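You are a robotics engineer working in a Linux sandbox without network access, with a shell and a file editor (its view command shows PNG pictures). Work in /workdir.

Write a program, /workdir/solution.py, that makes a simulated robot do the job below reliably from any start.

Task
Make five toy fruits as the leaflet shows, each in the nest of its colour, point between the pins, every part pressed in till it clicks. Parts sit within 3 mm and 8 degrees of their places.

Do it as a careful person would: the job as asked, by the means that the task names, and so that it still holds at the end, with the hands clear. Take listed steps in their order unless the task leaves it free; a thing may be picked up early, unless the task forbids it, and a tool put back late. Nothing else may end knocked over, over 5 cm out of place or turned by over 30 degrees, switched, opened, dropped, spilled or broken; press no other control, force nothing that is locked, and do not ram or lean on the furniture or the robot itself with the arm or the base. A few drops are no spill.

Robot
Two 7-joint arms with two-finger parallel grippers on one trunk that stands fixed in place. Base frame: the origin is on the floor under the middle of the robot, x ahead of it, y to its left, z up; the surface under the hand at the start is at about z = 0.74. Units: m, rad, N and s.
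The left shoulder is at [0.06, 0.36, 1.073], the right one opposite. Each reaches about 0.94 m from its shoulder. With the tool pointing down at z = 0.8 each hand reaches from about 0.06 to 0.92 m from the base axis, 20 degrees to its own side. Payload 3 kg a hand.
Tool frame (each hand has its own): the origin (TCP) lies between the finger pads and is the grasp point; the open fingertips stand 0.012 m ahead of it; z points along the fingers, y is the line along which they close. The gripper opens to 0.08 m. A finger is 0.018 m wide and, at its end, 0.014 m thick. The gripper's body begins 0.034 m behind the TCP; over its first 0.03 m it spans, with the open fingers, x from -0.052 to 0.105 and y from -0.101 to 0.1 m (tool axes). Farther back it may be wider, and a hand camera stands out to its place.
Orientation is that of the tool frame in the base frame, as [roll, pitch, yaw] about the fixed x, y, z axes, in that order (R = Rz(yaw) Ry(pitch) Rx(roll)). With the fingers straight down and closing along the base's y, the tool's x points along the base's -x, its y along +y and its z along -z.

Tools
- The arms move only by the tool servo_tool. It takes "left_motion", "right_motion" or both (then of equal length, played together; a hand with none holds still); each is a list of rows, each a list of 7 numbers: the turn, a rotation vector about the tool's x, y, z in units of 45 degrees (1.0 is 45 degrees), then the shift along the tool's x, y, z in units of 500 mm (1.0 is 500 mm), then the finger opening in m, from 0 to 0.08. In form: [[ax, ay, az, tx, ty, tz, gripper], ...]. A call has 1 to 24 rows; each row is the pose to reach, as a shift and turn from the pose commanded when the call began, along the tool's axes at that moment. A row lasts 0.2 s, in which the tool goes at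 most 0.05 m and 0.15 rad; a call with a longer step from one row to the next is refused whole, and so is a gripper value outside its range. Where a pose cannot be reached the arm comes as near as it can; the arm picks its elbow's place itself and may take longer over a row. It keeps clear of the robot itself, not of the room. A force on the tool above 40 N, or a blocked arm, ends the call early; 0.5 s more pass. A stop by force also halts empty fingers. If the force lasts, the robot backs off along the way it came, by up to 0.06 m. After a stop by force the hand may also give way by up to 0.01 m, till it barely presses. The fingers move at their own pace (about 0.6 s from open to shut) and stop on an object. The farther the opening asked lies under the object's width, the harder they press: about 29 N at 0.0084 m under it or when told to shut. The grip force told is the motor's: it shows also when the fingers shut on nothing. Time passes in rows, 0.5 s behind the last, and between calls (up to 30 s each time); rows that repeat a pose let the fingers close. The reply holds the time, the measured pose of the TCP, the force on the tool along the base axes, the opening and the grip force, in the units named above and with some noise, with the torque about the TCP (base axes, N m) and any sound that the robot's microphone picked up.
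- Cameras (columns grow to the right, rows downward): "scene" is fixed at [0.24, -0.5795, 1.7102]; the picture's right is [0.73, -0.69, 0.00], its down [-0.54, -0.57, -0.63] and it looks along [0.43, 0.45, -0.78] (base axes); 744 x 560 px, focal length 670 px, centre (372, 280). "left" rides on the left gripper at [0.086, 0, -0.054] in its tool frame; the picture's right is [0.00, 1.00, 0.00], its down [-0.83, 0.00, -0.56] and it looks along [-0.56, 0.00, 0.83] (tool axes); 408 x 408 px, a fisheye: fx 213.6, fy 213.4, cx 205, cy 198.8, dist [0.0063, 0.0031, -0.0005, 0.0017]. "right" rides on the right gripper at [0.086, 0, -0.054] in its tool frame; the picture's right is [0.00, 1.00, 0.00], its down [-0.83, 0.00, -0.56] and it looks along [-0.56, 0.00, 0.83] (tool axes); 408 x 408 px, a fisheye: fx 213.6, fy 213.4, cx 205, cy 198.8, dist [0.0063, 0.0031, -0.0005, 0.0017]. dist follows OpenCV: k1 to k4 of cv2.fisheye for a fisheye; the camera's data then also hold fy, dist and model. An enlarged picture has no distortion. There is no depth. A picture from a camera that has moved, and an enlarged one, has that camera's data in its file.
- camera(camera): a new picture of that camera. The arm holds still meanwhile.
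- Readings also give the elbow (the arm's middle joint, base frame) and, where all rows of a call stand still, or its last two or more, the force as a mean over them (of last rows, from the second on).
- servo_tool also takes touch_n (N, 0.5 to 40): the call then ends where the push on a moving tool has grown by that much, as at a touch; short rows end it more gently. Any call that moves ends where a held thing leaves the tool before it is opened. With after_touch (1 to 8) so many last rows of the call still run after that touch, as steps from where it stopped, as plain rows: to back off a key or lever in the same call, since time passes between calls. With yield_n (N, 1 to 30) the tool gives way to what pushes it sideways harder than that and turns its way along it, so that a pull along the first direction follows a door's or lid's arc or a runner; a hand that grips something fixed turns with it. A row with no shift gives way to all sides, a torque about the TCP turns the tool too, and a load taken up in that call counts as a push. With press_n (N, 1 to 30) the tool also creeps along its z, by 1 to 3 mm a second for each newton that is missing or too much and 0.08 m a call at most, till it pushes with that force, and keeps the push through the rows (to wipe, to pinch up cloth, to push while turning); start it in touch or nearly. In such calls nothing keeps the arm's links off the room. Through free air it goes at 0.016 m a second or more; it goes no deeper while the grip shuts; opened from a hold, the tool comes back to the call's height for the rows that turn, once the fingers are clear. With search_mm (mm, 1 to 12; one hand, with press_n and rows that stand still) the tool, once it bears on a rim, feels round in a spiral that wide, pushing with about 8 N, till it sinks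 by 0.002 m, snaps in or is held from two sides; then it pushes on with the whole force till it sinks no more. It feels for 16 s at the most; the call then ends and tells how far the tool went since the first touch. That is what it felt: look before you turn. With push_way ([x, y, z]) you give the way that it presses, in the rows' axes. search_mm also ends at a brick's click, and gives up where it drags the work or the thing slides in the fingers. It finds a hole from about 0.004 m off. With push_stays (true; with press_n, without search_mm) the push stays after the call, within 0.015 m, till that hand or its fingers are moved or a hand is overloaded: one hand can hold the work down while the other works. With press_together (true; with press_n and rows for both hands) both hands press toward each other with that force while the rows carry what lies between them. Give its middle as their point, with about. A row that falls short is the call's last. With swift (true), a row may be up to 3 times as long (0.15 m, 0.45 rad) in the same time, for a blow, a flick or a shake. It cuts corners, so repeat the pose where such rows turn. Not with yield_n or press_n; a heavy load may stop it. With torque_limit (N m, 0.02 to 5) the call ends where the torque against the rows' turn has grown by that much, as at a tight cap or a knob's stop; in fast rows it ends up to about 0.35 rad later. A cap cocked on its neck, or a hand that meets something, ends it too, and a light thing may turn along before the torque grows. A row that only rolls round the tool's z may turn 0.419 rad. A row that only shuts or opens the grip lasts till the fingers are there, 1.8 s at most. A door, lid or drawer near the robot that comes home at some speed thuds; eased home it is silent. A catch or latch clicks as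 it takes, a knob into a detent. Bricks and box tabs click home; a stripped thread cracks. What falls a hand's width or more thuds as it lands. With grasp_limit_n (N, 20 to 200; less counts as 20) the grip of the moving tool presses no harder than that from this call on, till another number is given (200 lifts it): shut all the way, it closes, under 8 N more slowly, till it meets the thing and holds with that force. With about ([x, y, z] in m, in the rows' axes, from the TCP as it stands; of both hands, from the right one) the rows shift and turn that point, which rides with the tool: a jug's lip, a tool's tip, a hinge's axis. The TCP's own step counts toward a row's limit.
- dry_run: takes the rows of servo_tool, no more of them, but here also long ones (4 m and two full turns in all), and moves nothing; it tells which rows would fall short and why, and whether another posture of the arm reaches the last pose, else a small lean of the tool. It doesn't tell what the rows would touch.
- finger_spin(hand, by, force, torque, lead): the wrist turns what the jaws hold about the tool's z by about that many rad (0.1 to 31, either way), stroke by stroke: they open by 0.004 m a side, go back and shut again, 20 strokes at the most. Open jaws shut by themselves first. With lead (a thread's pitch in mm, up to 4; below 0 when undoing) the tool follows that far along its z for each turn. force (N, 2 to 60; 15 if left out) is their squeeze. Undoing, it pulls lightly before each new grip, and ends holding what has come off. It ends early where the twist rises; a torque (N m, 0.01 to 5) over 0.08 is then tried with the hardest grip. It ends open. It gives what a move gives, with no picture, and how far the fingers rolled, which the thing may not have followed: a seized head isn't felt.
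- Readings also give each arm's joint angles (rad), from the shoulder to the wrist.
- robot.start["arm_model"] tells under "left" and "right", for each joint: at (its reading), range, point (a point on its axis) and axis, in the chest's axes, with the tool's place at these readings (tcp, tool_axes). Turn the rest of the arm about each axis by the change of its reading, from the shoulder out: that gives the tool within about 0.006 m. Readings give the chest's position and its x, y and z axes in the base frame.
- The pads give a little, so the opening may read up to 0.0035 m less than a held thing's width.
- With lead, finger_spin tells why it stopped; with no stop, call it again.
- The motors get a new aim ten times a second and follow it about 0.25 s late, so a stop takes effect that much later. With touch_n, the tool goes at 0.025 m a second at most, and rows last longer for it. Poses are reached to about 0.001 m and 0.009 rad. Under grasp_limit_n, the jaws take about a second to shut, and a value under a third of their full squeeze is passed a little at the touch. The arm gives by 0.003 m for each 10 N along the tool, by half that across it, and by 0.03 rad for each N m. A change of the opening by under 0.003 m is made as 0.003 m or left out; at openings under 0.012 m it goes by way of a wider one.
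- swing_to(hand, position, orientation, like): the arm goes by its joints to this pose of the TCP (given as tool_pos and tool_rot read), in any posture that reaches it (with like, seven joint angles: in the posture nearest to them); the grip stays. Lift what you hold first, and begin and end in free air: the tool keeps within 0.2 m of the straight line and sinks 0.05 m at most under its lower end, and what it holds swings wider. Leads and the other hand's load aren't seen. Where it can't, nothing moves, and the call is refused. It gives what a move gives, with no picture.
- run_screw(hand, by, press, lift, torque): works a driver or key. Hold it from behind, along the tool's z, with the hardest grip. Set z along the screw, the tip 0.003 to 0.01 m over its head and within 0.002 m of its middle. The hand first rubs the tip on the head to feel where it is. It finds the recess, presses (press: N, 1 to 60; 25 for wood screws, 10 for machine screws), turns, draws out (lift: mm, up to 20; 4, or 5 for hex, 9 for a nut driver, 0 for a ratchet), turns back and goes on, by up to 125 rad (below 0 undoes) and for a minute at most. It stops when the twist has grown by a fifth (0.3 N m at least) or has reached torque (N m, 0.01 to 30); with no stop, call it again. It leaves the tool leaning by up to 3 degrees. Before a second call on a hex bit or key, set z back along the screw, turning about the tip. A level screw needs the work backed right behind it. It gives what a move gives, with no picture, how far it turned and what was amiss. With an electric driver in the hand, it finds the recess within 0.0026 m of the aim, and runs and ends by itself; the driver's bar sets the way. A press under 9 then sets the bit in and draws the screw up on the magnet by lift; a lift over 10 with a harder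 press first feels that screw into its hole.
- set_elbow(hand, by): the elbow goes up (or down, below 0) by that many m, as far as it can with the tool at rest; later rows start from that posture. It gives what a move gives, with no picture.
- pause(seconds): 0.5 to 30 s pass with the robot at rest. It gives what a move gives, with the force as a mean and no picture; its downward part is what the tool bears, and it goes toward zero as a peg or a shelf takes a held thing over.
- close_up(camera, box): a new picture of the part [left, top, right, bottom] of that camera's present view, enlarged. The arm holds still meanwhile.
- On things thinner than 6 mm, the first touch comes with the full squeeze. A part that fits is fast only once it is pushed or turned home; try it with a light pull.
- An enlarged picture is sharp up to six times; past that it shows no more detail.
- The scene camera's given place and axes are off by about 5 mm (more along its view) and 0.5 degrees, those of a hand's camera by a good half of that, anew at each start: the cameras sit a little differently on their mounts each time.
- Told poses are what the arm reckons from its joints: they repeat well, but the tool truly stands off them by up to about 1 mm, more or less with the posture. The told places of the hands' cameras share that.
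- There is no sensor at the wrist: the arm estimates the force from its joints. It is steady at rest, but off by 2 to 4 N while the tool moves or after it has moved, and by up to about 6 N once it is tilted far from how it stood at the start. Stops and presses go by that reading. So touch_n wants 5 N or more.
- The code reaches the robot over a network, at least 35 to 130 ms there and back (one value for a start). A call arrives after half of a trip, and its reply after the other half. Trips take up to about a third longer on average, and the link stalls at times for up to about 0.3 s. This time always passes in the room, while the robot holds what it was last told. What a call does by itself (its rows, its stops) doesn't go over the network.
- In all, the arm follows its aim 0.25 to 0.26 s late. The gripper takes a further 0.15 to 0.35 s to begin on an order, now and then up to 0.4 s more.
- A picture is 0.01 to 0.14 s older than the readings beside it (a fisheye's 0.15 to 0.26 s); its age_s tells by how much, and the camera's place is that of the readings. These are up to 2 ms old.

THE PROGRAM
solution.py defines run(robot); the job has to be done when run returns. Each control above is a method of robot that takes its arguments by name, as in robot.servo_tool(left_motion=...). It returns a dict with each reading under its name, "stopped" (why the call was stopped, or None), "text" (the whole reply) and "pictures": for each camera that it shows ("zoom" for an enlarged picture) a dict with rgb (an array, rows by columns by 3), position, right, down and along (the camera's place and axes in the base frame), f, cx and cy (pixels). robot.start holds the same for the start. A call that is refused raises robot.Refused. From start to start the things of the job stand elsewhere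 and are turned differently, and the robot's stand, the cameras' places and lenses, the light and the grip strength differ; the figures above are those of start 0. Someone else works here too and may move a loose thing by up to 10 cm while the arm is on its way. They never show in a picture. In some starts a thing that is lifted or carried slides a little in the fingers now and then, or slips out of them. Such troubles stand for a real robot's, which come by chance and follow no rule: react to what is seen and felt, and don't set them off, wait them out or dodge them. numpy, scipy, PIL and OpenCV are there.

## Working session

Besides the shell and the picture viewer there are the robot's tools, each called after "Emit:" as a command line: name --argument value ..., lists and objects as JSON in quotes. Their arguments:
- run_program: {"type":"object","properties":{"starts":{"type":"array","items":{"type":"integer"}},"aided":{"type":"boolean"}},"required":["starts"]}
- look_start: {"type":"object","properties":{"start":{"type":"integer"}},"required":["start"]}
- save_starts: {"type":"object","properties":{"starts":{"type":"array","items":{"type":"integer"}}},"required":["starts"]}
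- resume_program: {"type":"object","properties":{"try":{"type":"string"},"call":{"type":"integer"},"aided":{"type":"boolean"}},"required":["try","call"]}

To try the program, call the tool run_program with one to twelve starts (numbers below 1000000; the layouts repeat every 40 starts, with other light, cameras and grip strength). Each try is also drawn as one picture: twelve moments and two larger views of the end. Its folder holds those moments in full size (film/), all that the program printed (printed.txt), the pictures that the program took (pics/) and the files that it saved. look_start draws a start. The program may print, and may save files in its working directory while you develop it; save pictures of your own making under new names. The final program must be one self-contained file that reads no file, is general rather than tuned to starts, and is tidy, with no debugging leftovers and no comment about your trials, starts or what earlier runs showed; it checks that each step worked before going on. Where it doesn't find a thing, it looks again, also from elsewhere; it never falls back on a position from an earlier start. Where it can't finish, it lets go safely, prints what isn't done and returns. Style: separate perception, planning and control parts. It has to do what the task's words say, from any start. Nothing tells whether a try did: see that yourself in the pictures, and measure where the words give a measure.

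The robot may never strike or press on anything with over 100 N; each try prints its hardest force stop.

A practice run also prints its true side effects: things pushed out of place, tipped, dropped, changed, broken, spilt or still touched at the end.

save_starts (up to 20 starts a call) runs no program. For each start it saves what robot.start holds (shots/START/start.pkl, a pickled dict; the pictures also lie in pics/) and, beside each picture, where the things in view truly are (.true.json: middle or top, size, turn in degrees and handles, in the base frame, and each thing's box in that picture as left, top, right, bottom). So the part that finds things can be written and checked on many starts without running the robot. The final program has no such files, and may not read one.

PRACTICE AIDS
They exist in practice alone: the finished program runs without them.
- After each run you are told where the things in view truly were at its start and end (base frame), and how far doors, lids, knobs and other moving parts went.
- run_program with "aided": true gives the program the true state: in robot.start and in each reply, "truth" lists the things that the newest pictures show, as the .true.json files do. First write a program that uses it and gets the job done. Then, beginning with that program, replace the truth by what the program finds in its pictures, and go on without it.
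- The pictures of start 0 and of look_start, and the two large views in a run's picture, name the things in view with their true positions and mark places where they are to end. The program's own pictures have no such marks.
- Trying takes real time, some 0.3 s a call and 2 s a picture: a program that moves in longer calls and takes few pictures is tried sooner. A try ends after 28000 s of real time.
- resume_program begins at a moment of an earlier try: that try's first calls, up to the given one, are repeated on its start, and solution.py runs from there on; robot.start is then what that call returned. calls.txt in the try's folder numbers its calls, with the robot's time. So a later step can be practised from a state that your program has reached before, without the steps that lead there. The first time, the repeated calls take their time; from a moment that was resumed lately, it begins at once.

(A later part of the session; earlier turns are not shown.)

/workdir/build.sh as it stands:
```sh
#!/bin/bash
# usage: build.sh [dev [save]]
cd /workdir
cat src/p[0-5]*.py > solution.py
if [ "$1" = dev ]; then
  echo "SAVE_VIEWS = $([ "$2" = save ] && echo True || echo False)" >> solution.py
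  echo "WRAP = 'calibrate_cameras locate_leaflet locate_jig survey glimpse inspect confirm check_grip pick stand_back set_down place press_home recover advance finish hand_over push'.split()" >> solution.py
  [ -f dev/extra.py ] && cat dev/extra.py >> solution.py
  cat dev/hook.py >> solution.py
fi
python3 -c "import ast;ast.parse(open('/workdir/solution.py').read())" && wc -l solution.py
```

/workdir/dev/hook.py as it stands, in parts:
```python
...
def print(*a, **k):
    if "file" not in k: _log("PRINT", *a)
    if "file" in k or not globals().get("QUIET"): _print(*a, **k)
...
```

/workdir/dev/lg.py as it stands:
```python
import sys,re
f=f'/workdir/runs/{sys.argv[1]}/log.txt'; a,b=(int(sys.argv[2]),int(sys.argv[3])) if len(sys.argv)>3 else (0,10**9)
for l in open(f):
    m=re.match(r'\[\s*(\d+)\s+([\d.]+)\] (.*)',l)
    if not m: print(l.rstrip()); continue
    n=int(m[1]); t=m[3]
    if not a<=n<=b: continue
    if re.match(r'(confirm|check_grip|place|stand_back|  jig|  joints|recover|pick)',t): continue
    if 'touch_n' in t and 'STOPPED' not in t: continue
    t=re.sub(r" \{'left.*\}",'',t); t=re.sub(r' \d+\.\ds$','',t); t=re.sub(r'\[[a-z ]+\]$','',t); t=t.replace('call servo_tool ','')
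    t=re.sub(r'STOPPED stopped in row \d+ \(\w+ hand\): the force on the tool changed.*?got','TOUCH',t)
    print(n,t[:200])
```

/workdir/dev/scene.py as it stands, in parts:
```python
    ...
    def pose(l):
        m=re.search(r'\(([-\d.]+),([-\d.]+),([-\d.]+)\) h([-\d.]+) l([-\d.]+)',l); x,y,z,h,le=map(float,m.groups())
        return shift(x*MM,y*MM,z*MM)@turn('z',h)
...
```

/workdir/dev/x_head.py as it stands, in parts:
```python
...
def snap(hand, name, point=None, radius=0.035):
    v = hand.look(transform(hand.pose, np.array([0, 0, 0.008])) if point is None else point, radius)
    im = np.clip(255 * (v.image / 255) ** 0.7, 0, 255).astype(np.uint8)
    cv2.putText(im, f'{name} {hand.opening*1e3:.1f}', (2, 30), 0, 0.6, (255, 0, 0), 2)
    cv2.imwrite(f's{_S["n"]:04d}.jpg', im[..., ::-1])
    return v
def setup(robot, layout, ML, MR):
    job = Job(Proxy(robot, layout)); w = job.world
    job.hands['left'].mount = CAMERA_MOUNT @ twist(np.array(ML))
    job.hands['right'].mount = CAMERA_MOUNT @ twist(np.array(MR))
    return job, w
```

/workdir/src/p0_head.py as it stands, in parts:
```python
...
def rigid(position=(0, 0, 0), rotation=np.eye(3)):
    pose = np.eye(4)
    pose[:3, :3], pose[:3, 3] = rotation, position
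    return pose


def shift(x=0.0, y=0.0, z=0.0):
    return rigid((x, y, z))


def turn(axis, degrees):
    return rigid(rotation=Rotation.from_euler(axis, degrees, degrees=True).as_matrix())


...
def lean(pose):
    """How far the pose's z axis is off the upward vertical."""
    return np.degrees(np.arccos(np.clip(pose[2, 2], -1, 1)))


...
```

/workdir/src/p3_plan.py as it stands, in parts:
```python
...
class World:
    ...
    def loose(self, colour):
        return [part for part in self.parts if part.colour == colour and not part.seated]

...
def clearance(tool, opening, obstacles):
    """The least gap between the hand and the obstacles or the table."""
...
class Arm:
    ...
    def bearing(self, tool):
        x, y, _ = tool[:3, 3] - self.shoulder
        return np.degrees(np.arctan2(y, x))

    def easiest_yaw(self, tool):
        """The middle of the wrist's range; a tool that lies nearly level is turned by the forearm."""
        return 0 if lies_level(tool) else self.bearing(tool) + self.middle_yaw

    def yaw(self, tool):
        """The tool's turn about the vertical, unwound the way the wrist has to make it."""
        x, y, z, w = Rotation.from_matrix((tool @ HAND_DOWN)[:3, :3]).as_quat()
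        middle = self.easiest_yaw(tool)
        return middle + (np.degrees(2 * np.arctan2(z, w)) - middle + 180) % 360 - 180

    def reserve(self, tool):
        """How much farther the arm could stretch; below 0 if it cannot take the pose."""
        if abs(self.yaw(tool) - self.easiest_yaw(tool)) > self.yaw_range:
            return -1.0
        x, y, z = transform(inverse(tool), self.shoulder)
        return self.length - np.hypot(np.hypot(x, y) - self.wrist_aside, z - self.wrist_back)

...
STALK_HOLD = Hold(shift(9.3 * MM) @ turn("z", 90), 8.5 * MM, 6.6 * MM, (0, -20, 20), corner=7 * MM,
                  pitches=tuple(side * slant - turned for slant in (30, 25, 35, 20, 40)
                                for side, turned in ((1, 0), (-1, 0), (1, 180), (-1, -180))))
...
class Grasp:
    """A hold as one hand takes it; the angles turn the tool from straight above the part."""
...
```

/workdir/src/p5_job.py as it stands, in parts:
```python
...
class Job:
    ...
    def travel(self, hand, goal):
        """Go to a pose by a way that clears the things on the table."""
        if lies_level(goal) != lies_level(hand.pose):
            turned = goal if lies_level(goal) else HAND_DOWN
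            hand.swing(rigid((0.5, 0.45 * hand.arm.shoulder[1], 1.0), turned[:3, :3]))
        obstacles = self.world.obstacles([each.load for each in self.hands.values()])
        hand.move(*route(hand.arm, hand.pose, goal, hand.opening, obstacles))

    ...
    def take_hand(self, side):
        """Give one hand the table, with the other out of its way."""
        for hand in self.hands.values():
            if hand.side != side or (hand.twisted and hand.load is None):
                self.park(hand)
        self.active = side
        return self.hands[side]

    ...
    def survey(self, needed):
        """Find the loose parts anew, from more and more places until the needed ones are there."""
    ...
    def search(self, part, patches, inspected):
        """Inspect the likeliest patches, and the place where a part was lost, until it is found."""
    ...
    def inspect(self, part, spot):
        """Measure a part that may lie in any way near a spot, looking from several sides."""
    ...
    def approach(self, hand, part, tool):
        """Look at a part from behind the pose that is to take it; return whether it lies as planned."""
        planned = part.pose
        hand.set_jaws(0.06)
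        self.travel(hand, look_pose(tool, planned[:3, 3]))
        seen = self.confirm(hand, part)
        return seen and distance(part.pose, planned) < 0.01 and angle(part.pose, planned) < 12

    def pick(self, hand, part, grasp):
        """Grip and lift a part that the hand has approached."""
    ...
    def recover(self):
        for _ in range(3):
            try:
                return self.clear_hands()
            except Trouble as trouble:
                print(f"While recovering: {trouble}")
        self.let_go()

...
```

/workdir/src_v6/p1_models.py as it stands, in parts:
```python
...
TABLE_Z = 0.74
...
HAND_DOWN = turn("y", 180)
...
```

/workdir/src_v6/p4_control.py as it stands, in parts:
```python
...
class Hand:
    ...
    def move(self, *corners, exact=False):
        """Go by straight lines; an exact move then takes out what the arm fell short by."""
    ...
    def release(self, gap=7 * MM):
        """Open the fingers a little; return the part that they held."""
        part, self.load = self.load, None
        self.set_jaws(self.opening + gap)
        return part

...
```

View /tmp/m.png

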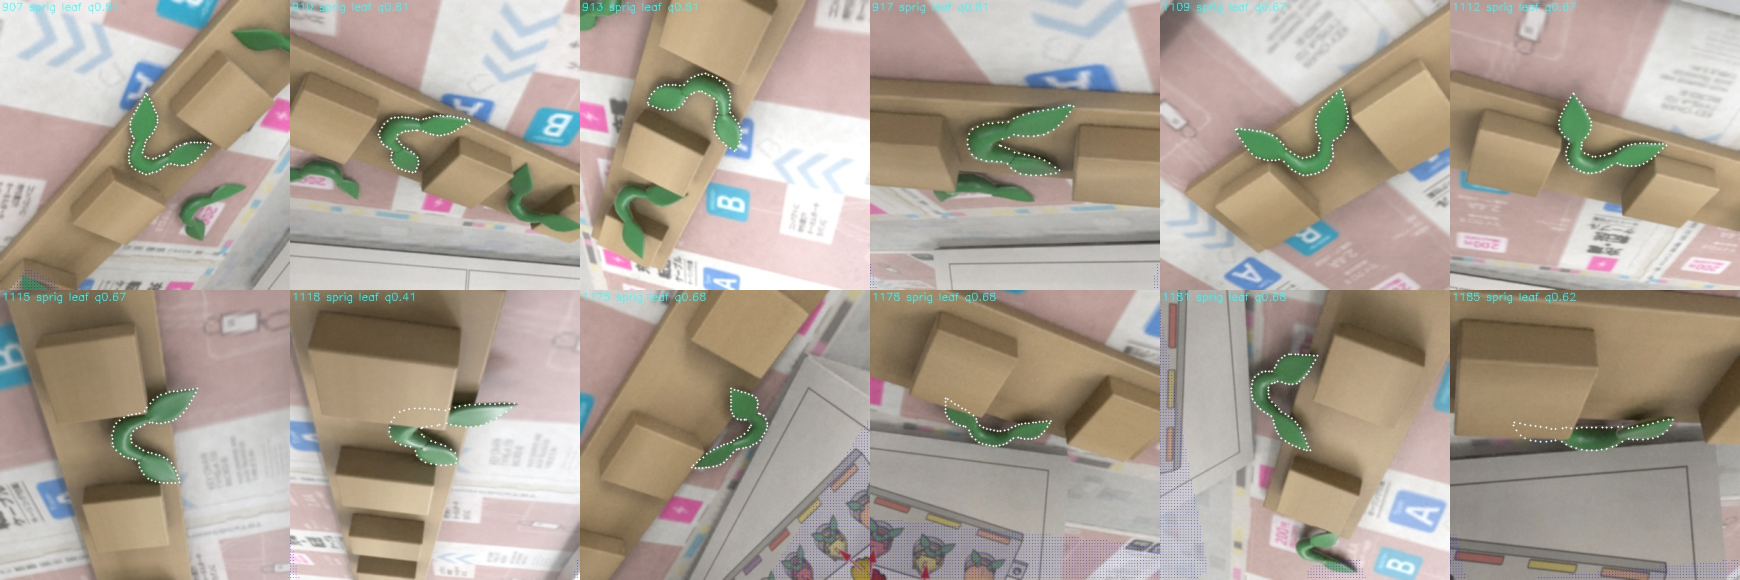

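```bash
cd /workdir; python3 - <<'E'
import re,glob
for f in sorted(glob.glob('runs/0[3-6]*/log.txt')):
    L=open(f).read().splitlines()
    if any('DROP' in l for l in L): continue
    jig=None
    for i,l in enumerate(L):
        m=re.search(r'jig q\S+ \(([-\d.]+),([-\d.]+)',l)
        if m: jig=(float(m[1]),float(m[2]))
        if re.search(r'Trouble.*(left the tool|slipped)',l):
            prev=[x for x in L[:i] if 'PLAN' in x]
            step=[x for x in L[:i] if re.search(r'\] (pick|place|set_down|hand_over|check_grip|measure_seat)',x)]
            stop=[x for x in L[max(0,i-3):i] if 'STOPPED' in x]
            nxt=[x for x in L[i:] if 'PLAN' in x]
            pos=re.findall(r'\[([-\d.]+), ([-\d.]+), ([-\d.]+)\]',stop[-1])[-1] if stop else ''
            g=lambda x:re.search(r'PLAN (.*?):',x)[1]
            print(f.split('/')[1],l[1:5],step[-1][14:26] if step else '',pos,'jig',jig,'| from',g(prev[-1])[:45] if prev else '','| to',g(nxt[0])[-40:] if nxt else '')
E
```

```text
047_start40  104 check_grip r ('0.7228', '-0.0596', '0.8079') jig (678.8, -184.0) | from orange back shell at (724.7,-60.1,771.2) h4.3 | to  shell at (724.3,-60.3,770.1) h7.1 l22.4
048_start48   74 check_grip l ('0.6237', '-0.0109', '0.7914') jig (579.4, -134.4) | from orange back shell at (575.1,178.8,760.3) h37. | to sprig at (748.4,-55.8,758.1) h4.0 l6.2
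048_start52  332 pick left pu  jig (629.8, -35.0) | from purple back shell at (674.6,-96.9,771.2) h-14 | to  shell at (674.5,-96.9,771.6) h62.2 l0.5
048_start52  595 set_down rig ('0.529', '0.0163', '0.8304') jig (629.6, -34.7) | from green back shell at (530.0,86.5,740.1) h-143. | to shell at (573.7,55.1,756.2) h-38.1 l16.6
048_start52  753 place right  ('0.6744', '-0.0958', '0.8278') jig (630.6, -34.6) | from sprig at (792.2,-135.1,757.1) h1.2 l6.6 | to sprig at (675.2,-90.1,772.3) h-67.8 l4.7
058_start56  343 pick right p ('0.48', '0.0158', '0.7979') jig (579.9, -183.5) | from purple back shell at (480.7,16.8,755.8) h0.0  | to ck shell at (481.1,25.3,756.2) h7.1 l1.7
058_start58  338 place left g ('0.5803', '-0.1576', '0.82') jig (579.6, -33.8) | from green back shell at (559.0,235.8,759.8) h-24. | to ll at (603.2,-106.4,762.4) h-70.9 l138.8
066_start123  658 place right  ('0.7556', '-0.3864', '0.8306') jig (630.8, -184.5) | from green face shell at (854.6,-467.3,759.3) h27. | to shell at (836.0,-535.2,739.9) h19.7 l1.2
066_start123  711 set_down rig ('0.532', '0.0112', '0.8307') jig (630.8, -184.5) | from green face shell at (837.1,-535.4,738.9) h20. | to ce shell at (543.0,-5.3,740.3) h2.8 l0.4
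067_start134  394 place right  ('0.706', '-0.1218', '0.8301') jig (680.2, -183.2) | from sprig at (875.3,-163.5,758.8) h-25.7 l5.8 | to sprig at (787.1,-71.3,742.3) h158.6 l5.8
067_start136  148 place right  ('0.6148', '-0.1096', '0.83') jig (579.9, -183.8) | from orange face shell at (550.5,-454.5,760.8) h-1 | to hell at (579.2,-209.4,751.7) h-31.1 l1.1
067_start138  569 place right  ('0.6344', '-0.0959', '0.8261') jig (579.6, -34.1) | from sprig at (746.4,-97.8,757.4) h8.2 l6.1 | to ig at (701.9,-71.5,741.8) h-167.3 l173.6
067_start138  614 pick right s ('0.703', '-0.0699', '0.7878') jig (579.6, -34.1) | from sprig at (701.9,-71.5,741.8) h-167.3 l173.6 | to ig at (709.6,-68.5,743.7) h-175.9 l170.1
067_start167  262 place right  ('0.5791', '-0.2344', '0.821') jig (579.7, -234.0) | from red back shell at (494.6,69.1,759.1) h55.3 l1 | to ll at (591.9,-181.5,752.1) h-52.6 l179.0
068_start241  301 pick right s ('0.6453', '-0.0589', '0.8109') jig (629.6, -184.2) | from sprig at (654.7,-59.4,772.5) h-0.3 l0.6 | to rig at (584.3,-89.9,741.8) h-11.6 l172.9
068_start241  372 hand_over le ('0.4791', '0.1426', '0.9799') jig (629.6, -184.2) | from sprig at (584.1,-101.3,742.9) h8.7 l173.6 | to rig at (670.2,39.5,750.8) h-166.9 l150.7
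068_start241  680 pick left sp ('0.691', '0.0739', '0.7576') jig (629.6, -184.2) | from sprig at (698.5,58.4,746.6) h-124.0 l173.1 | to rig at (697.5,57.8,745.8) h-124.9 l173.4
068_start244  266 place right  ('0.6755', '-0.0109', '0.8271') jig (629.8, -133.9) | from sprig at (654.5,-10.8,772.0) h-2.0 l0.4 | to ig at (703.3,-38.2,758.6) h-123.0 l154.8
068_start244  722 pick right s ('0.7245', '-0.043', '0.7672') jig (629.8, -133.9) | from sprig at (708.1,-33.4,754.7) h-145.8 l172.2 | to ig at (707.2,-32.7,753.7) h-149.1 l173.2
068_start244  830 pick right s ('0.7214', '-0.0424', '0.7666') jig (629.8, -133.9) | from sprig at (706.1,-34.0,754.8) h-147.7 l173.5 | to ig at (707.0,-31.0,754.5) h-152.2 l172.7
068_start246  532 pick left sp ('0.5936', '-0.0097', '0.8162') jig (580.0, -133.7) | from sprig at (604.8,-10.4,772.1) h2.0 l0.3 | to rig at (554.5,-40.6,742.4) h-27.1 l173.4
068_start246  790 pick right s ('0.5416', '-0.0373', '0.7551') jig (580.0, -133.7) | from sprig at (556.3,-26.0,742.7) h-20.9 l173.2 | to rig at (555.5,-24.2,741.9) h-19.7 l172.6
068_start247  133 place right  ('0.6345', '-0.11', '0.8287') jig (579.5, -233.9) | from sprig at (780.4,-49.5,757.9) h-4.0 l6.1 | to ig at (669.2,-61.5,741.9) h-144.2 l173.4
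068_start247  240 set_down lef  jig (579.5, -233.9) | from sprig at (669.2,-61.5,741.9) h-144.2 l173.4 | to sprig at (350.1,-75.6,742.6) h66.5 l5.5
068_start247  398 pick right s ('0.5927', '-0.111', '0.8154') jig (579.5, -233.9) | from sprig at (605.0,-110.1,772.3) h0.4 l0.4 | to ig at (603.4,-117.2,762.2) h170.5 l124.4
068_start247 1071 check_grip r ('0.5955', '-0.1098', '0.7818') jig (579.5, -233.9) | from sprig at (604.2,-110.0,772.4) h-0.8 l0.1 | to g at (588.3,-106.3,754.1) h-104.7 l172.9
```

```bash
cd /workdir; sed -n 1,300p src/p2_vision.py
```

```text
# ---------------------------------------------------------------------------------------
# Perception
# ---------------------------------------------------------------------------------------

# Hue, its half range and the least saturation of each colour, after white balance.
COLOURS = {"red": (1.5, 12, 0.44), "orange": (23.5, 8.5, 0.45), "yellow": (51.5, 10.5, 0.45),
           "green": (82, 17, 0.36), "leaf": (130, 25, 0.28), "purple": (271, 24, 0.3)}
FRUIT_COLOURS = [colour for colour in COLOURS if colour != "leaf"]
POOR_FIT, FAIR_FIT, GOOD_FIT = 0.3, 0.62, 0.78


def ramp(values, middle, width):
    return np.clip(0.5 + (values - middle) / width, 0, 1).astype(np.float32)


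def sample(image, pixels):
    pixels = pixels.astype(np.float32)
    return cv2.remap(image, pixels[..., 0], pixels[..., 1], cv2.INTER_LINEAR)


def white_balance(rgb):
    """The tint of the palest things in a picture."""
    pixels = cv2.blur(rgb, (3, 3)).reshape(-1, 3).astype(np.float32)
    paleness = pixels.min(1)
    low, high = np.percentile(paleness, [88, 98])
    white = pixels[(paleness >= low) & (paleness <= high)].mean(0)
    return white / white.mean()


class View:
    """An enlarged picture with the pose of the camera that took it."""

    def __init__(self, picture, pose, white):
        self.pose = pose
        self.focal = picture["f"]
        self.centre = np.array([picture["cx"], picture["cy"]]) - 0.5
        self.image = cv2.GaussianBlur(picture["rgb"].astype(np.float32), (0, 0), 0.7) / white
        self.size = np.array(self.image.shape[1::-1])
        self.hsv = cv2.cvtColor(cv2.GaussianBlur(self.image, (0, 0), 0.8) + 2, cv2.COLOR_RGB2HSV)
        self.blind = np.zeros(self.image.shape[:2], np.uint8)

    def without(self, clouds):
        """The same view, blind to what lies before or behind the hulls of some point clouds."""
        view = copy.copy(self)
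        view.blind = self.blind.copy()
        for cloud in clouds:
            pixels = self.project(cloud[self.depth(cloud) > 0.02])
            if len(pixels):
                cv2.fillConvexPoly(view.blind, cv2.convexHull(np.rint(pixels).astype(np.int32)), 1)
        return view

    def project(self, points):
        local = transform(inverse(self.pose), points)
        return local[..., :2] / np.maximum(local[..., 2:], MM) * self.focal + self.centre

    def ray(self, pixel):
        """Direction through a pixel, of unit depth."""
        return self.pose[:3, :3] @ np.r_[(pixel - self.centre) / self.focal, 1]

    def depth(self, point):
        return (point - self.pose[:3, 3]) @ self.pose[:3, 2]

    def scale(self, point):
        """Pixels per m at a point."""
        return self.focal / max(self.depth(point), 0.01)

    def shows(self, pixels, margin=6):
        column, row = np.moveaxis(np.clip(pixels, 0, self.size - 1).astype(int), -1, 0)
        inside = np.all((pixels > margin) & (pixels < self.size - margin), axis=-1)
        return inside & (self.blind[row, column] == 0)

    def likeness(self, colour):
        """How much each pixel is of a named colour, of any colour, or dark: 0 to 1."""
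        hue, saturation, value = np.moveaxis(self.hsv, -1, 0)
        if colour == "dark":
            return ramp(-np.log(value + 10), -4.4, 1.3)
        if colour == "any":
            return ramp(saturation, 0.28, 0.25)
        middle, half_range, least = COLOURS[colour]
        off = np.abs((hue - middle + 180) % 360 - 180)
        return ramp(-off, -half_range, 6) * ramp(saturation, least, 0.3)


class Wire:
    """Straight edges, given in mm, with the thing to the left of each as it is seen."""

    def __init__(self, edges):
        start, end = np.moveaxis(np.array(edges, float) * MM, 1, 0)
        self.points = np.vstack([start + t * (end - start) for t in np.linspace(0.1, 0.9, 9)])
        self.tangents = np.tile(unit(end - start), (9, 1))

    def outline(self, view, pose):
        ahead, here = (view.project(transform(pose, self.points + step * self.tangents))
                       for step in (0.1 * MM, 0))
        return self.points, unit(ahead - here) @ [[0, 1], [-1, 0]]


class Solid:
    """A dense cloud of surface points whose silhouette is matched with pictures."""

    def __init__(self, points):
        self.points = thin_out(points, 0.2 * MM)
        self.coarse = thin_out(points, 0.8 * MM)
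        self.sparse = thin_out(points, 3.5 * MM)

    def outline(self, view, pose):
        """The points that lie on the silhouette, and its outward normals there."""
        pixels = view.project(transform(pose, self.points))
        cell = 0.35 * MM * view.scale(pose[:3, 3])
        corner = pixels.min(0) - 4 * cell
        cells = np.clip(np.rint((pixels - corner) / cell), 0, 600).astype(int)
        mask = fill(cells, cells.max(0) + 5)
        contour = max(cv2.findContours(mask, cv2.RETR_EXTERNAL, cv2.CHAIN_APPROX_NONE)[0], key=len)
        contour = contour[:, 0].astype(float)
        tangents = gaussian_filter1d(contour, 2.0, axis=0, order=1, mode="wrap")[::2]
        normals = unit(tangents) @ [[0, 1], [-1, 0]]
        inner = cv2.erode(mask, np.ones((5, 5), np.uint8))
        outer = np.flatnonzero(inner[cells[:, 1], cells[:, 0]] == 0)
        nearest = cKDTree(pixels[outer]).query(corner + (contour[::2] + 2.5 * normals) * cell)[1]
        return self.points[outer[nearest]], normals


def fill(cells, size):
    """A mask of the given size that covers the cells and the gaps between them."""
    cells = cells[np.all((cells >= 0) & (cells < size), axis=1)]
    mask = np.zeros(size[::-1], np.uint8)
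    mask[cells[:, 1], cells[:, 0]] = 1
    return cv2.morphologyEx(mask, cv2.MORPH_CLOSE, np.ones((3, 3), np.uint8))


SHAPES = {"back": Solid(shell_points(True)), "face": Solid(shell_points(False)),
          "sprig": Solid(sprig_points())}


def find_edges(view, likeness, pixels, normals, span):
    """Distance along each normal to the edge where the colour ends, and whether one is there."""
    steps = np.arange(-span - 16, span + 6.01, 0.5)
    lines = pixels[:, None] + normals[:, None] * steps[:, None]
    contrast = np.linalg.norm(gaussian_filter1d(sample(view.image, lines), 1.5, 1, 1), axis=2)
    colour = sample(likeness, lines)
    fading = np.maximum(-gaussian_filter1d(colour, 5, 1, 1), 0)
    # Sheen makes the colour fade a little before the true edge.
    faded = lfilter([0.07], [1, -0.93], fading) * (1 - gaussian_filter1d(colour, 3, 1))
    fading = np.maximum(fading, faded)
    peak = (contrast * fading)[:, 32:-12].argmax(1) + 32
    rows = np.arange(len(pixels))
    around = np.arange(-1, 2)
    for _ in range(4):
        climb = contrast[rows[:, None], peak[:, None] + around].argmax(1) - 1
        peak = peak + climb
    before, top, after = contrast[rows[:, None], peak[:, None] + around].T
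    fine = np.clip(0.5 * (before - after) / np.minimum(before - 2 * top + after, -1e-6), -0.5, 0.5)
    return steps[peak] + 0.5 * fine, fading[rows, peak] > 0.004


@dataclass
class Fit:
    pose: np.ndarray
    quality: float      # share of the model's outline that lies on an edge of the picture


def fit_outline(views, shape, colour, guess, spread, search=2.5, visible=None):
    """Refine a pose until the shape's outline lies on the edges of the colour.

    spread says how far the pose may stray from the guess (mm and degrees, along the guess's
    own axes), search how far off the edges may lie at first (mm). visible picks the model
    points that nothing hides.
    """
    likenesses = [view.likeness(colour) for view in views]
    change, stiffness = np.zeros(6), (0.3 / np.array(spread)) ** 2
    for reach in (search, search, search / 2, search / 2, 0.8, 0.5, 0.5):
        pose, matches, expected = guess @ twist(change), [], 0
        for view, likeness in zip(views, likenesses):
            points, normals = shape.outline(view, pose)
            pixels = view.project(transform(pose, points))
            per_mm = view.scale(transform(pose, points.mean(0))) * MM
            offsets, found = find_edges(view, likeness, pixels, normals, max(2.5, reach * per_mm))
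            seen = view.shows(pixels) & (True if visible is None else visible(points))
            found &= seen
            expected += seen.sum()
            edges = pixels + normals * offsets[:, None]
            matches.append((view, points[found], normals[found] / max(per_mm, 4), edges[found]))

        def misfit(six):
            moved = guess @ twist(six)
            return np.concatenate([((view.project(transform(moved, points)) - edges) * normals).sum(1)
                                   for view, points, normals, edges in matches])

        misfits = misfit(change)
        slopes = np.stack([misfit(change + step) - misfits for step in 0.01 * np.eye(6)], 1) / 0.01
        step = np.zeros(6)
        for width in np.geomspace(reach, max(0.12, reach / 5), 12):
            weighted = slopes.T / (1 + ((misfits + slopes @ step) / width) ** 2)
            step = -np.linalg.solve(weighted @ slopes + np.diag(stiffness),
                                    weighted @ misfits + stiffness * change)
        change = change + step
    return Fit(guess @ twist(change), np.sum(np.abs(misfit(change)) < 0.25) / max(expected, 40))


def best_cover(likeness, cell, view, shape, guess, within):
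    """Slide a shape across a coarse picture; return how well it covers the colour at best, and where."""
    origin = view.project(guess[:3, 3])
    pixels = view.project(transform(guess, shape.coarse))
    inside = fill(np.rint((pixels - origin) / cell).astype(int) + 35, np.array([71, 71]))
    band = cv2.dilate(inside, np.ones((7, 7), np.uint8)) - inside
    inside = cv2.erode(inside, cv2.getStructuringElement(cv2.MORPH_CROSS, (3, 3)))
    kernel = inside / max(inside.sum(), 1) - 0.6 * band / max(band.sum(), 1)
    reach = int(within / MM)
    window = cv2.getRectSubPix(likeness, (71 + 2 * reach,) * 2, tuple((origin + 0.5) / cell + 0.5))
    _, score, _, place = cv2.minMaxLoc(cv2.matchTemplate(window, kernel.astype(np.float32), cv2.TM_CCORR))
    return score, origin + (np.array(place) - reach) * cell


def rough_poses(views, shape, colour, guesses, within, count):
    """Move each guess to where it covers the colour best in all views; return the best few."""
    coarse = []
    for view in views:
        cell = MM * view.scale(guesses[0][:3, 3])
        likeness = np.where(view.blind, np.float32(0.5), view.likeness(colour))
        likeness = cv2.resize(likeness, None, fx=1 / cell, fy=1 / cell, interpolation=cv2.INTER_AREA)
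        coarse.append((np.pad(likeness, 1), cell, view))
    ranked = []
    for guess in guesses:
        scores, pixels = zip(*(best_cover(*picture, shape, guess, within) for picture in coarse))
        place = crossing(views, pixels, guess[:3, 3])
        ranked.append((np.mean(scores), rigid(place, guess[:3, :3])))
    chosen = []
    for score, pose in sorted(ranked, key=lambda entry: -entry[0]):
        if score > 0.3 and len(chosen) < count and all(angle(pose, c) > 18 for c in chosen):
            chosen.append(pose)
    return chosen


def crossing(views, pixels, near):
    """Where the rays through a pixel of each view meet; on a single ray, the point nearest to near."""
    matrix, vector = 0.01 * np.eye(3), 0.01 * near
    for view, pixel in zip(views, pixels):
        ray = unit(view.ray(pixel))
        across = np.eye(3) - np.outer(ray, ray)
        matrix, vector = matrix + across, vector + across @ view.pose[:3, 3]
    return np.linalg.solve(matrix, vector)


def find_part(views, kind, colour, guesses, within, spread=(8, 8, 8, 6, 6, 15), count=3):
    """The best fit of a part near any of the guesses; its quality is 0 if nothing is there."""
    best = Fit(guesses[0], 0.0)
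    for _ in range(2):
        for pose in rough_poses(views, SHAPES[kind], colour, guesses, within, count):
            fit = fit_outline(views, SHAPES[kind], colour, pose, np.array(spread))
            best = max(best, fit, key=lambda f: f.quality)
        if not 0.3 < best.quality < 0.85:
            break
        guesses = [rigid(best.pose[:3, 3], guess[:3, :3]) for guess in guesses]
    return best


def find_level(views, kind, colour, spot):
    """The best fit of a part that lies level and the right way up near a spot."""
    return find_part(views, kind, colour, [rigid(spot) @ turn("z", yaw) for yaw in range(0, 360, 10)], 0.025)


def find_tumbled(views, kind, colour, spot):
    """The best fit of a part that may lie in any way near a spot."""
    heights = np.linspace(-1, 1, 50)
    guesses = [rigid(spot) @ turn("z", 137.5 * index) @ turn("y", np.degrees(np.arccos(height)))
               @ turn("z", yaw) for index, height in enumerate(heights) for yaw in range(0, 360, 24)]
    rough = rough_poses(views, SHAPES[kind], colour, guesses, 0.025, 10)
    if not rough:
        return Fit(rigid(spot), 0.0)
    guesses = [pose @ twist(np.r_[0, 0, 0, nudge]) for pose in rough for nudge in grid(*[[0, -10, 10]] * 3)]
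    return find_part(views, kind, colour, guesses, 0.006, (8, 8, 8, 15, 15, 15), 6)


def find_held(view, kind, colour, guess):
    """The fit of a part in the fingers, taken as not having turned unless that fits clearly worse."""
    steady = find_part([view], kind, colour, [guess], 0.004, (1, 0.5, 1, 0.1, 0.1, 0.1))
    turned = find_part([view], kind, colour, around(guess, [-12, 0, 12], [-12, 0, 12]), 0.006,
                       (1, 0.5, 1, 5, 8, 8))
    return turned if turned.quality > steady.quality + 0.07 else steady


def fit_nested_back(view, colour, guess):
    """The fit of a back shell that sits in its nest, above which only its rim shows."""
    return fit_outline([view], SHAPES["back"], colour, guess, np.array([2, 2, 0.5, 0.3, 0.3, 3]),
                       visible=lambda points: points[:, 2] > -4 * MM)


def align_groove(view, pose):
    """A face shell's pose, turned about its z axis until its groove lies on the one in the picture."""
    along, across = np.radians(np.mgrid[-62:30:2, -13:13.1:0.5])
    band = np.stack([np.sin(along) * np.cos(across), np.sin(across), np.cos(along) * np.cos(across)], -1)
    shade = np.log(view.hsv[..., 2] + 10)

    def sharpness(turned):
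        profiles = sample(shade, view.project(transform(turned, SHELL_RADIUS * band)))
        slopes = gaussian_filter1d(profiles, 4, axis=1, order=1)[:, 6:-6]
        return np.linalg.norm(unit(slopes - slopes.mean(1, keepdims=True)).mean(0))
```

```bash
cd /workdir; python3 dev/lg.py 073_start255 877 945 | grep -v "find1 \(back\|face\)" | cut -c1-260 | head -40; python3 dev/lg.py 073_start257 720 860 | grep -v "find1" | cut -c1-300
```

```text
877   find3 sprig leaf q0.85 (892.8,-173.1,741.7) h58.6 l173.1 ERR [-0.5 -0.6 -0.4] yaw 179.6 
877 PLAN sprig at (892.8,-173.1,741.7) h58.6 l173.1: right STALK_HOLD az-20 p-150  -> other hand cost 166
881   find1 sprig leaf q0.97 (893.2,-173.1,742.3) h58.4 l173.8 ERR [-0.1 -0.6  0.2] yaw 179.4 
884    {'touch_n': 7} TOUCH [] [-1.9, -0.6, 3.3] [0.8948, -0.1653, 0.7564] 0.0103
885    {} STOPPED stopped in row 1 (right hand): the force on the tool passed its limit at 40 N (the readings are from after the stop); the commanded pose is now the measured one [] [-1.8, 0.1, 2.2] [0.89
886 PRINT Trouble: the sprig slipped out of the fingers
887    call pause {'seconds': 1.5}  [] [-2.4, 0.2, 1.4] [0.8952, -0.1652, 0.7926] 0.0
888 advance sprig red
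889 survey 
889 glimpse   
904   find1 sprig leaf q0.92 (799.9,-343.9,757.5) h-9.0 l5.5 ERR [-0.7 -0.8 -0.5] yaw 0.0 
905   find1 sprig leaf q0.91 (806.6,-283.6,757.2) h1.9 l6.2 ERR [ 0.  -0.7 -0.9] yaw -0.1 
906   find1 sprig leaf q0.57 (881.5,-176.6,750.9) h41.6 l11.7 ERR [-12.9  -5.    8.8] yaw 179.6 
907 glimpse   
917   find1 sprig leaf q0.55 (869.7,-152.6,761.2) h26.8 l4.3 ERR [-24.8  19.1  19.2] yaw 164.8 
917 inspect sprig 
927   find3 sprig leaf q0.80 (893.9,-171.9,741.8) h42.2 l173.1 ERR [-0.5 -0.3 -0.3] yaw -179.8 
927 PLAN sprig at (893.9,-171.9,741.8) h42.2 l173.1: right STALK_HOLD az-20 p-150  -> other hand cost 268
931   find1 sprig leaf q0.94 (894.3,-171.8,742.4) h42.3 l173.8 ERR [-0.1 -0.2  0.4] yaw -179.7 
937    {} STOPPED stopped in row 3 (right hand): the held thing left the tool; the commanded pose is now the measured one [] [-1.0, 0.1, 2.7] [0.8982, -0.1656, 0.788] 0.0
937 PRINT Trouble: the sprig slipped out of the fingers
938    call pause {'seconds': 1.5}  [] [-2.3, -0.5, 1.0] [0.8983, -0.1657, 0.7881] 0.0
939 advance sprig red
940 survey 
940 glimpse   
723   find3 sprig leaf q0.75 (672.6,-239.0,751.6) h146.9 l146.7 ERR [ 0.  -0.3 -0.7] yaw 171.9 
723 PLAN sprig at (672.6,-239.0,751.6) h146.9 l146.7: right STALK_HOLD az20 p-150 F -> other hand cost 179
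733   grip d[ 7.2 -9.4  8.9] r[18.4 26.1 68.4] 0.0065
733 hand_over right
737    swing [0.161, 0.035, -0.126, 2.609, 1.808, 1.395, -0.911] [0.153, -0.3549, 1.386]
737    call swing_to {'hand': 'right', 'position': [0.5, -0.1620054, 1.0], 'orientation': [1.6171954492661154, -0.17457210410558055, 2.8754994191349503], 'like': [0, 0.3, 0, 2.3, 1.7, 1.5, -0.8]}  [] [3.5
739    swing [0.058, 0.035, -0.023, 2.611, 1.81, 1.393, 0.304] [0.1541, 0.3558, 1.3859]
739    call swing_to {'hand': 'left', 'position': [0.5, 0.1619946, 1.0], 'orientation': [-1.8357478481987615, -1.3912301241520735, -2.623029793803741], 'like': [0, 0.3, 0, 2.3, 1.7, 1.5, -0.8]}  [] [-2.6,
741   slide d[ 0.4 -1.   3. ] r[-1.6  4.5 11.5] 0.0065
744    {} STOPPED stopped in row 1 (right hand): the held thing left the tool; the commanded pose is now the measured one ['heard: thud'] [-3.0, 0.4, 1.1] [0.4802, 0.0083, 0.912] 0.0201
745 PRINT Trouble: the fingers missed the sprig
746    call pause {'seconds': 1.5}  [] [5.1, 2.4, -3.4] [0.4827, -0.0104, 0.9271] 0.0
748 advance sprig red
749 survey 
749 glimpse   
752    swing [0.068, -0.11, 0.354, 2.386, 0.051, 0.859, 0.391] [0.0999, 0.329, 1.3959]
752    call swing_to {'hand': 'left', 'position': [0.5, 0.1619946, 1.0], 'orientation': [3.141592653589793, 2.220446049250313e-16, 3.141592653589793], 'like': [0, 0, 0, 2, 0, 1, 0]}  [] [-1.3, 0.6, -1.9] 
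757    swing [0.068, -0.112, 0.351, 2.388, 0.056, 0.857, 0.384] [0.0998, -0.329, 1.396]
757    call swing_to {'hand': 'right', 'position': [0.5, -0.1620054, 1.0], 'orientation': [3.141592653589793, 2.220446049250313e-16, 3.141592653589793], 'like': [0, 0, 0, 2, 0, 1, 0]}  [] [-1.5, 1.6, 0.6]
772 glimpse   
782 inspect sprig 
790   find3 sprig leaf q0.77 (463.8,47.4,742.0) h46.1 l173.3 ERR [ 0.4 -0.1 -0.1] yaw -179.9 
790 PLAN sprig at (463.8,47.4,742.0) h46.1 l173.3: left STALK_HOLD az0 p-150  -> other hand cost 148
802   grip d[-8.   9.1 10.4] r[ 28.3 -18.5 -85.9] 0.0065
802 hand_over left
806 PRINT Trouble: swing_to was refused: it found no way there; nothing moved
807    call pause {'seconds': 1.5}  [] [-1.6, 1.2, 0.7] [0.4206, -0.4502, 0.9995] 0.0517
807 set_down left
809 PRINT While recovering: servo_tool was refused: row 1 steps farther than a row can; nothing moved
810    call pause {'seconds': 1.5}  [] [-0.1, 0.5, 0.8] [0.4206, -0.4502, 0.9995] 0.0517
813 PRINT While recovering: swing_to was refused: it found no way there; nothing moved
814    call pause {'seconds': 1.5}  [] [-0.7, 1.4, 1.0] [0.4207, -0.4501, 0.9995] 0.0517
815 PRINT While recovering: swing_to was refused: it found no way there; nothing moved
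816    {}  ['heard: thud'] [-0.6, -0.7, 0.9] [0.4732, 0.0363, 0.9554] 0.0365
816 advance sprig red
818 survey 
818 glimpse   
820 PRINT Trouble: servo_tool was refused: row 1 steps farther than a row can; nothing moved
821    call pause {'seconds': 1.5}  [] [-0.6, 1.1, 1.0] [0.4207, -0.4501, 0.9995] 0.0
822    swing [0.67, 0.01, 0.005, 2.466, -0.974, 0.449, -1.398] [0.1269, 0.3059, 1.388]
822    call swing_to {'hand': 'left', 'position': [0.4725, 0.0408, 0.9565], 'orientation': [3.075, -0.534, 0.23899999999999988], 'like': [0, 0, 0, 2, 0, 1, 0]}  [] [-1.8, -0.7, 0.0] [0.4727, 0.0406, 0.956
822 advance sprig red
822 survey 
822 glimpse   
841 glimpse   
851 inspect sprig 
860   find3 sprig leaf q0.91 (471.3,48.3,742.1) h-77.9 l5.5 ERR [ 0.2 -0.1  0.1] yaw 0.1 
860 PLAN sprig at (471.3,48.3,742.1) h-77.9 l5.5: left EDGE_HOLD az0 p-10  -> seat cost 24
```

```bash
cd /workdir; diff src_v6/p5_job.py src/p5_job.py; grep -n "HOLD\b\|HOLDS\|HANDOVERS" src_v6/p3_plan.py | head -40; sed -n '/^def plan_handover/,/^def grasps/p' src_v6/p3_plan.py; cat dev/x_head.py dev/x_vee.py
```

```text
296,298c296,297
<     def hand_over(self, giver, wedged=False):
<         """Pass the held part to the other hand, which lays it down turned over. A leaf that is
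<         wedged in a pad is twisted out of it."""
---
>     def hand_over(self, giver):
>         """Pass the held part from hand to hand until it can be laid down the right way up."""
311,314d309
<         if wedged and giver.grasp.hold is not FORK_HOLD:
<             pivot = giver.pose @ shift(z=giver.grasp.hold.depth)
<             wrung = pivot @ turn("y", 20 if giver.grasp.flipped else -20) @ inverse(pivot) @ giver.pose
<             giver.feel_toward(wrung, force=20)
321c316,319
<         self.set_down(self.take_hand(taker.side))
---
>         if abs(taking.pitch) > 90:
>             self.hand_over(taker)
>         else:
>             self.set_down(self.take_hand(taker.side))
424c422
<                 self.hand_over(self.take_hand(hand.side), wedged=True)
---
>                 self.hand_over(self.take_hand(hand.side))
341:DEEP_HOLD = Hold(shift(), 6.5 * MM, 2 * SHELL_RADIUS, SHELL_AZIMUTHS)
342:TIP_HOLD = Hold(shift(z=MM), 10 * MM, 2 * SHELL_RADIUS, SHELL_AZIMUTHS)
343:LEAF_HOLD = Hold(shift(-10 * MM, 0, 0.5 * MM), PAD_MIDDLE, 39.7 * MM, (0,))
344:ROOT_HOLD = Hold(shift(0.5 * MM, 0, 0.5 * MM), PAD_MIDDLE, 39 * MM, (0,))
345:FORK_HOLD = Hold(shift(0, 2 * MM), PAD_MIDDLE, 22 * MM, (-90,))
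347:POINT_HOLDS = [point_hold(azimuth) for azimuth in (-66, 66, 90)]
348:SINGLE_LEAF_HOLDS = [Hold(shift(-15.8 * MM, side * 7.4 * MM, 0.5 * MM), PAD_MIDDLE, 11 * MM, (-36.5 * side,))
351:HANDOVERS = {(DEEP_HOLD, 42): (DEEP_HOLD, -42), (DEEP_HOLD, -42): (DEEP_HOLD, 42),
352:             (LEAF_HOLD, 0): (FORK_HOLD, -90), (ROOT_HOLD, 0): (FORK_HOLD, -90),
353:             (FORK_HOLD, -90): (LEAF_HOLD, 0)}
448:    hold, azimuth = HANDOVERS.get((grasp.hold, grasp.azimuth), (FORK_HOLD, -90))
463:        lies_flat = (part.pose @ LEAF_HOLD.point)[2, 3] < floor + 7 * MM
464:        holds = [ROOT_HOLD if lies_flat else LEAF_HOLD] + SINGLE_LEAF_HOLDS
466:        holds = [DEEP_HOLD] + POINT_HOLDS + [TIP_HOLD] * (part.kind == "face")
482:    if grasp.hold is LEAF_HOLD:
485:    if grasp.hold is ROOT_HOLD:
507:        covers_back = part.kind == "face" and grasp.hold is DEEP_HOLD
512:        if abs(grasp.pitch) >= 155 and (grasp.hold, grasp.azimuth) in HANDOVERS:
def plan_handover(world, arms, part, grasp):
    """The other hand's grasp on a held part, from its far side, and the part's pose as they meet."""
    side = next(side for side in arms if side != grasp.side)
    hold, azimuth = HANDOVERS.get((grasp.hold, grasp.azimuth), (FORK_HOLD, -90))
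    pitch = 0 if abs(grasp.pitch) > 90 else 180
    place = shift(free_place(world, part)[0, 3], 0, TABLE_Z + 0.15)
    facing = turn("x", pitch - 90 * np.sign(arms[side].shoulder[1]))
    options = []
    for roll, flipped in itertools.product(range(5, 360, 10), (False, True)):
        taker, meeting = Grasp(side, hold, azimuth, pitch, flipped), place @ facing @ turn("z", roll)
        cameras = [each.tool(meeting)[:3, 0] @ unit(np.array([-1, 0, 1])) for each in (grasp, taker)]
        options.append((min(cameras), taker, meeting))
    return max(options, key=lambda entry: entry[0])[1:]


def grasps(arms, part, floor):

import pickle
class Proxy:
    def __init__(self, robot, number):
        self._r = robot
        self.start = dict(pickle.load(open(f'/workdir/shots/{number}/start.pkl', 'rb')))
        self.start.update({k: v for k, v in robot.start.items() if k not in ('pictures',)})
        if 'left_tool_pos' not in robot.start:
            self.start.update({k: v for k, v in robot.pause(seconds=0.5).items() if k != 'pictures'})
    def __getattr__(self, name):
        return getattr(self._r, name)
def snap(hand, name, point=None, radius=0.035):
    v = hand.look(transform(hand.pose, np.array([0, 0, 0.008])) if point is None else point, radius)
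    im = np.clip(255 * (v.image / 255) ** 0.7, 0, 255).astype(np.uint8)
    cv2.putText(im, f'{name} {hand.opening*1e3:.1f}', (2, 30), 0, 0.6, (255, 0, 0), 2)
    cv2.imwrite(f's{_S["n"]:04d}.jpg', im[..., ::-1])
    return v
def setup(robot, layout, ML, MR):
    job = Job(Proxy(robot, layout)); w = job.world
    job.hands['left'].mount = CAMERA_MOUNT @ twist(np.array(ML))
    job.hands['right'].mount = CAMERA_MOUNT @ twist(np.array(MR))
    return job, w

def run(robot):
    job, w = setup(robot, 1, [0.1, -0.4, -2.1, -0.1, -0.1, 0.1], [0.4, -1.4, 5.4, -0.1, -0.2, 0])
    part = w.loose('leaf')[0]; part.missing = False
    part.pose = shift(0.5843, -0.0899, 0.7418) @ turn('z', -11.6) @ turn('x', 180) @ turn('y', 6.6)
    hand = job.take_hand('right')
    def look():
        job.approach(hand, part, rigid(part.pose[:3, 3]) @ HAND_DOWN); job.confirm(hand, part); print('at', _p(part.pose), part.stray)
    look()
    top = (part.pose @ shift(0.006))[:3, 3]
    tool = shift(top[0], top[1], 0.7466 + FINGERTIP) @ HAND_DOWN
    hand.set_jaws(0.0); hand.move(shift(z=0.02) @ tool)
    hand.feel_toward(shift(z=-0.003) @ tool, force=7)
    print('touch', hand.pose[:3, 3] * 1e3 - [0, 0, 12], job.link.readings['right_wrist_force'])
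    here = inverse(hand.pose)
    hand.feel_toward(shift(-0.06, 0, -0.0005) @ hand.pose, force=15)
    print('dragged', hand.pose[:3, 3] * 1e3 - [0, 0, 12], job.link.readings['right_wrist_force'])
    hand.rise(0.03); job.inspect(part, (shift(-0.05) @ part.pose)[:3, 3]); look()
    for tilt in (35, 30, 25, 35, 20, 30):
        options = []
        for az in (90, -90):
            line = rigid((part.pose @ shift(0.009))[:3, 3]) @ turn('z', heading(part.pose) + az)
            tool = line @ turn('y', tilt) @ HAND_DOWN @ shift(0.0085 - 0.0026 * np.sin(np.radians(tilt)), 0, -0.009)
            options.append((hand.arm.reserve(tool) - 0.001 * abs(hand.arm.yaw(tool) - hand.arm.easiest_yaw(tool)), tool))
        tool = max(options, key=lambda e: e[0])[1]
        job.approach(hand, part, tool)
        hand.set_jaws(0.014)
        hand.move(shift(z=0.02) @ tool, exact=True)
        touched = hand.feel_toward(shift(z=-0.001) @ tool)
        print('tilt', tilt, touched, 'corner', transform(hand.pose, np.array([-0.0085, 0, 0.012])) * 1e3, job.link.readings['right_wrist_force'])
        snap(hand, 'open')
        hand.set_jaws(0.0); print('shut', hand.opening, job.link.readings['right_wrist_force']); snap(hand, 'shut')
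        low = hand.pose
        hand.rise(0.04); job.link.call('pause', seconds=5); print('lifted', hand.opening); snap(hand, 'lifted')
        hand.move(shift(z=0.001) @ low); hand.set_jaws(0.014); hand.rise(0.03); look()
```

```bash
cd /workdir; grep "mount q" runs/073_start257/log.txt; ls shots; cat > dev/x_tip.py <<'E'

def run(robot):
    job, w = setup(robot, 17, ML, MR)
    part = w.loose('leaf')[0]; part.missing = False
    part.pose = shift(0.4638, 0.0474, 0.742) @ turn('z', 46.1) @ turn('x', 180) @ turn('y', 6.6)
    rng = np.random.default_rng(1)
    for trial, (t0, t1) in enumerate([(45, -64), (45, -64), (40, -64), (50, -64), (45, -64), (45, -64), (-20, 88), (-20, 88), (-25, 88), (-20, 88), (45, -75), (45, -75)]):
        job.inspect(part, part.pose[:3, 3])
        if part.missing: job.survey([part])
        before = part.pose
        options = []
        for side, sign, flipped in itertools.product(job.arms, (1, -1), (False, True)):
            g = Grasp(side, STALK_HOLD, 0, sign * (180 - abs(t0) if lean(part.pose) > 90 else abs(t0)), flipped)
            tool = g.tool(part.pose, TABLE_Z); arm = job.arms[side]
            if tool[2, 0] * t0 > 0:
                options.append((min(arm.reserve(tool), 0.05) - 0.0002 * abs(arm.yaw(tool) - arm.easiest_yaw(tool)), g))
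        g = max(options, key=lambda e: e[0])[1]
        hand = job.take_hand(g.side)
        try:
            job.approach(hand, part, g.tool(part.pose))
            job.pick(hand, part, g)
            opening = hand.opening
            if t1 < 0:
                tool = shift(0.55, 0.0, 0.9) @ turn('z', hand.arm.bearing(shift(0.55, 0, 0))) @ turn('y', t1) @ HAND_DOWN
            else:
                tool = shift(0.48, 0.0, 0.9) @ turn('z', -90 * np.sign(hand.arm.shoulder[1]) + 180) @ turn('y', t1) @ HAND_DOWN
            tool = shift(z=0.011 - clearance(tool, 0.03, np.zeros((1, 3)))) @ tool
            job.travel(hand, tool)
            held = hand.pose @ hand.grip
            snap(hand, f'{trial} held')
            hand.release(gap=0.02)
            hand.move(shift(z=0.03) @ hand.pose @ shift(z=-0.03))
            part.pose = rigid(np.r_[held[:2, 3], 0.745])
            job.inspect(part, part.pose[:3, 3])
            print(trial, t0, t1, g.side, f'op {opening*1e3:.1f} before l{lean(before):.0f} held {_p(held)} after {_p(part.pose)}', part.missing)
        except Trouble as t:
            print(trial, t0, t1, 'TROUBLE', t, f'l{lean(before):.0f}'); job.recover()
E
```

```text
[   6    8.3]   mount q0.96 d[ 2.4 -2.2  2.5] r[0. 0. 0.]
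[  10   11.1]   mount q0.99 d[-3.  -3.  -2.7] r[0.  0.2 0.2]
0
1
10
11
12
13
14
15
16
17
18
19
2
3
4
5
6
7
8
9
```

```bash
cd /workdir; (echo "ML, MR = [2.4,-2.2,2.5,0,0,0], [-3,-3,-2.7,0,0.2,0.2]"; cat dev/x_head.py dev/x_tip.py) > dev/extra.py; ./build.sh dev; sed -n 788,792p runs/073_start257/calls.txt | cut -c1-200
```

```text
2079 solution.py
788 1180.3 s servo_tool
789 1181.0 s servo_tool
790 1181.1 s close_up
791 1189.5 s servo_tool
792 1193.5 s servo_tool
```

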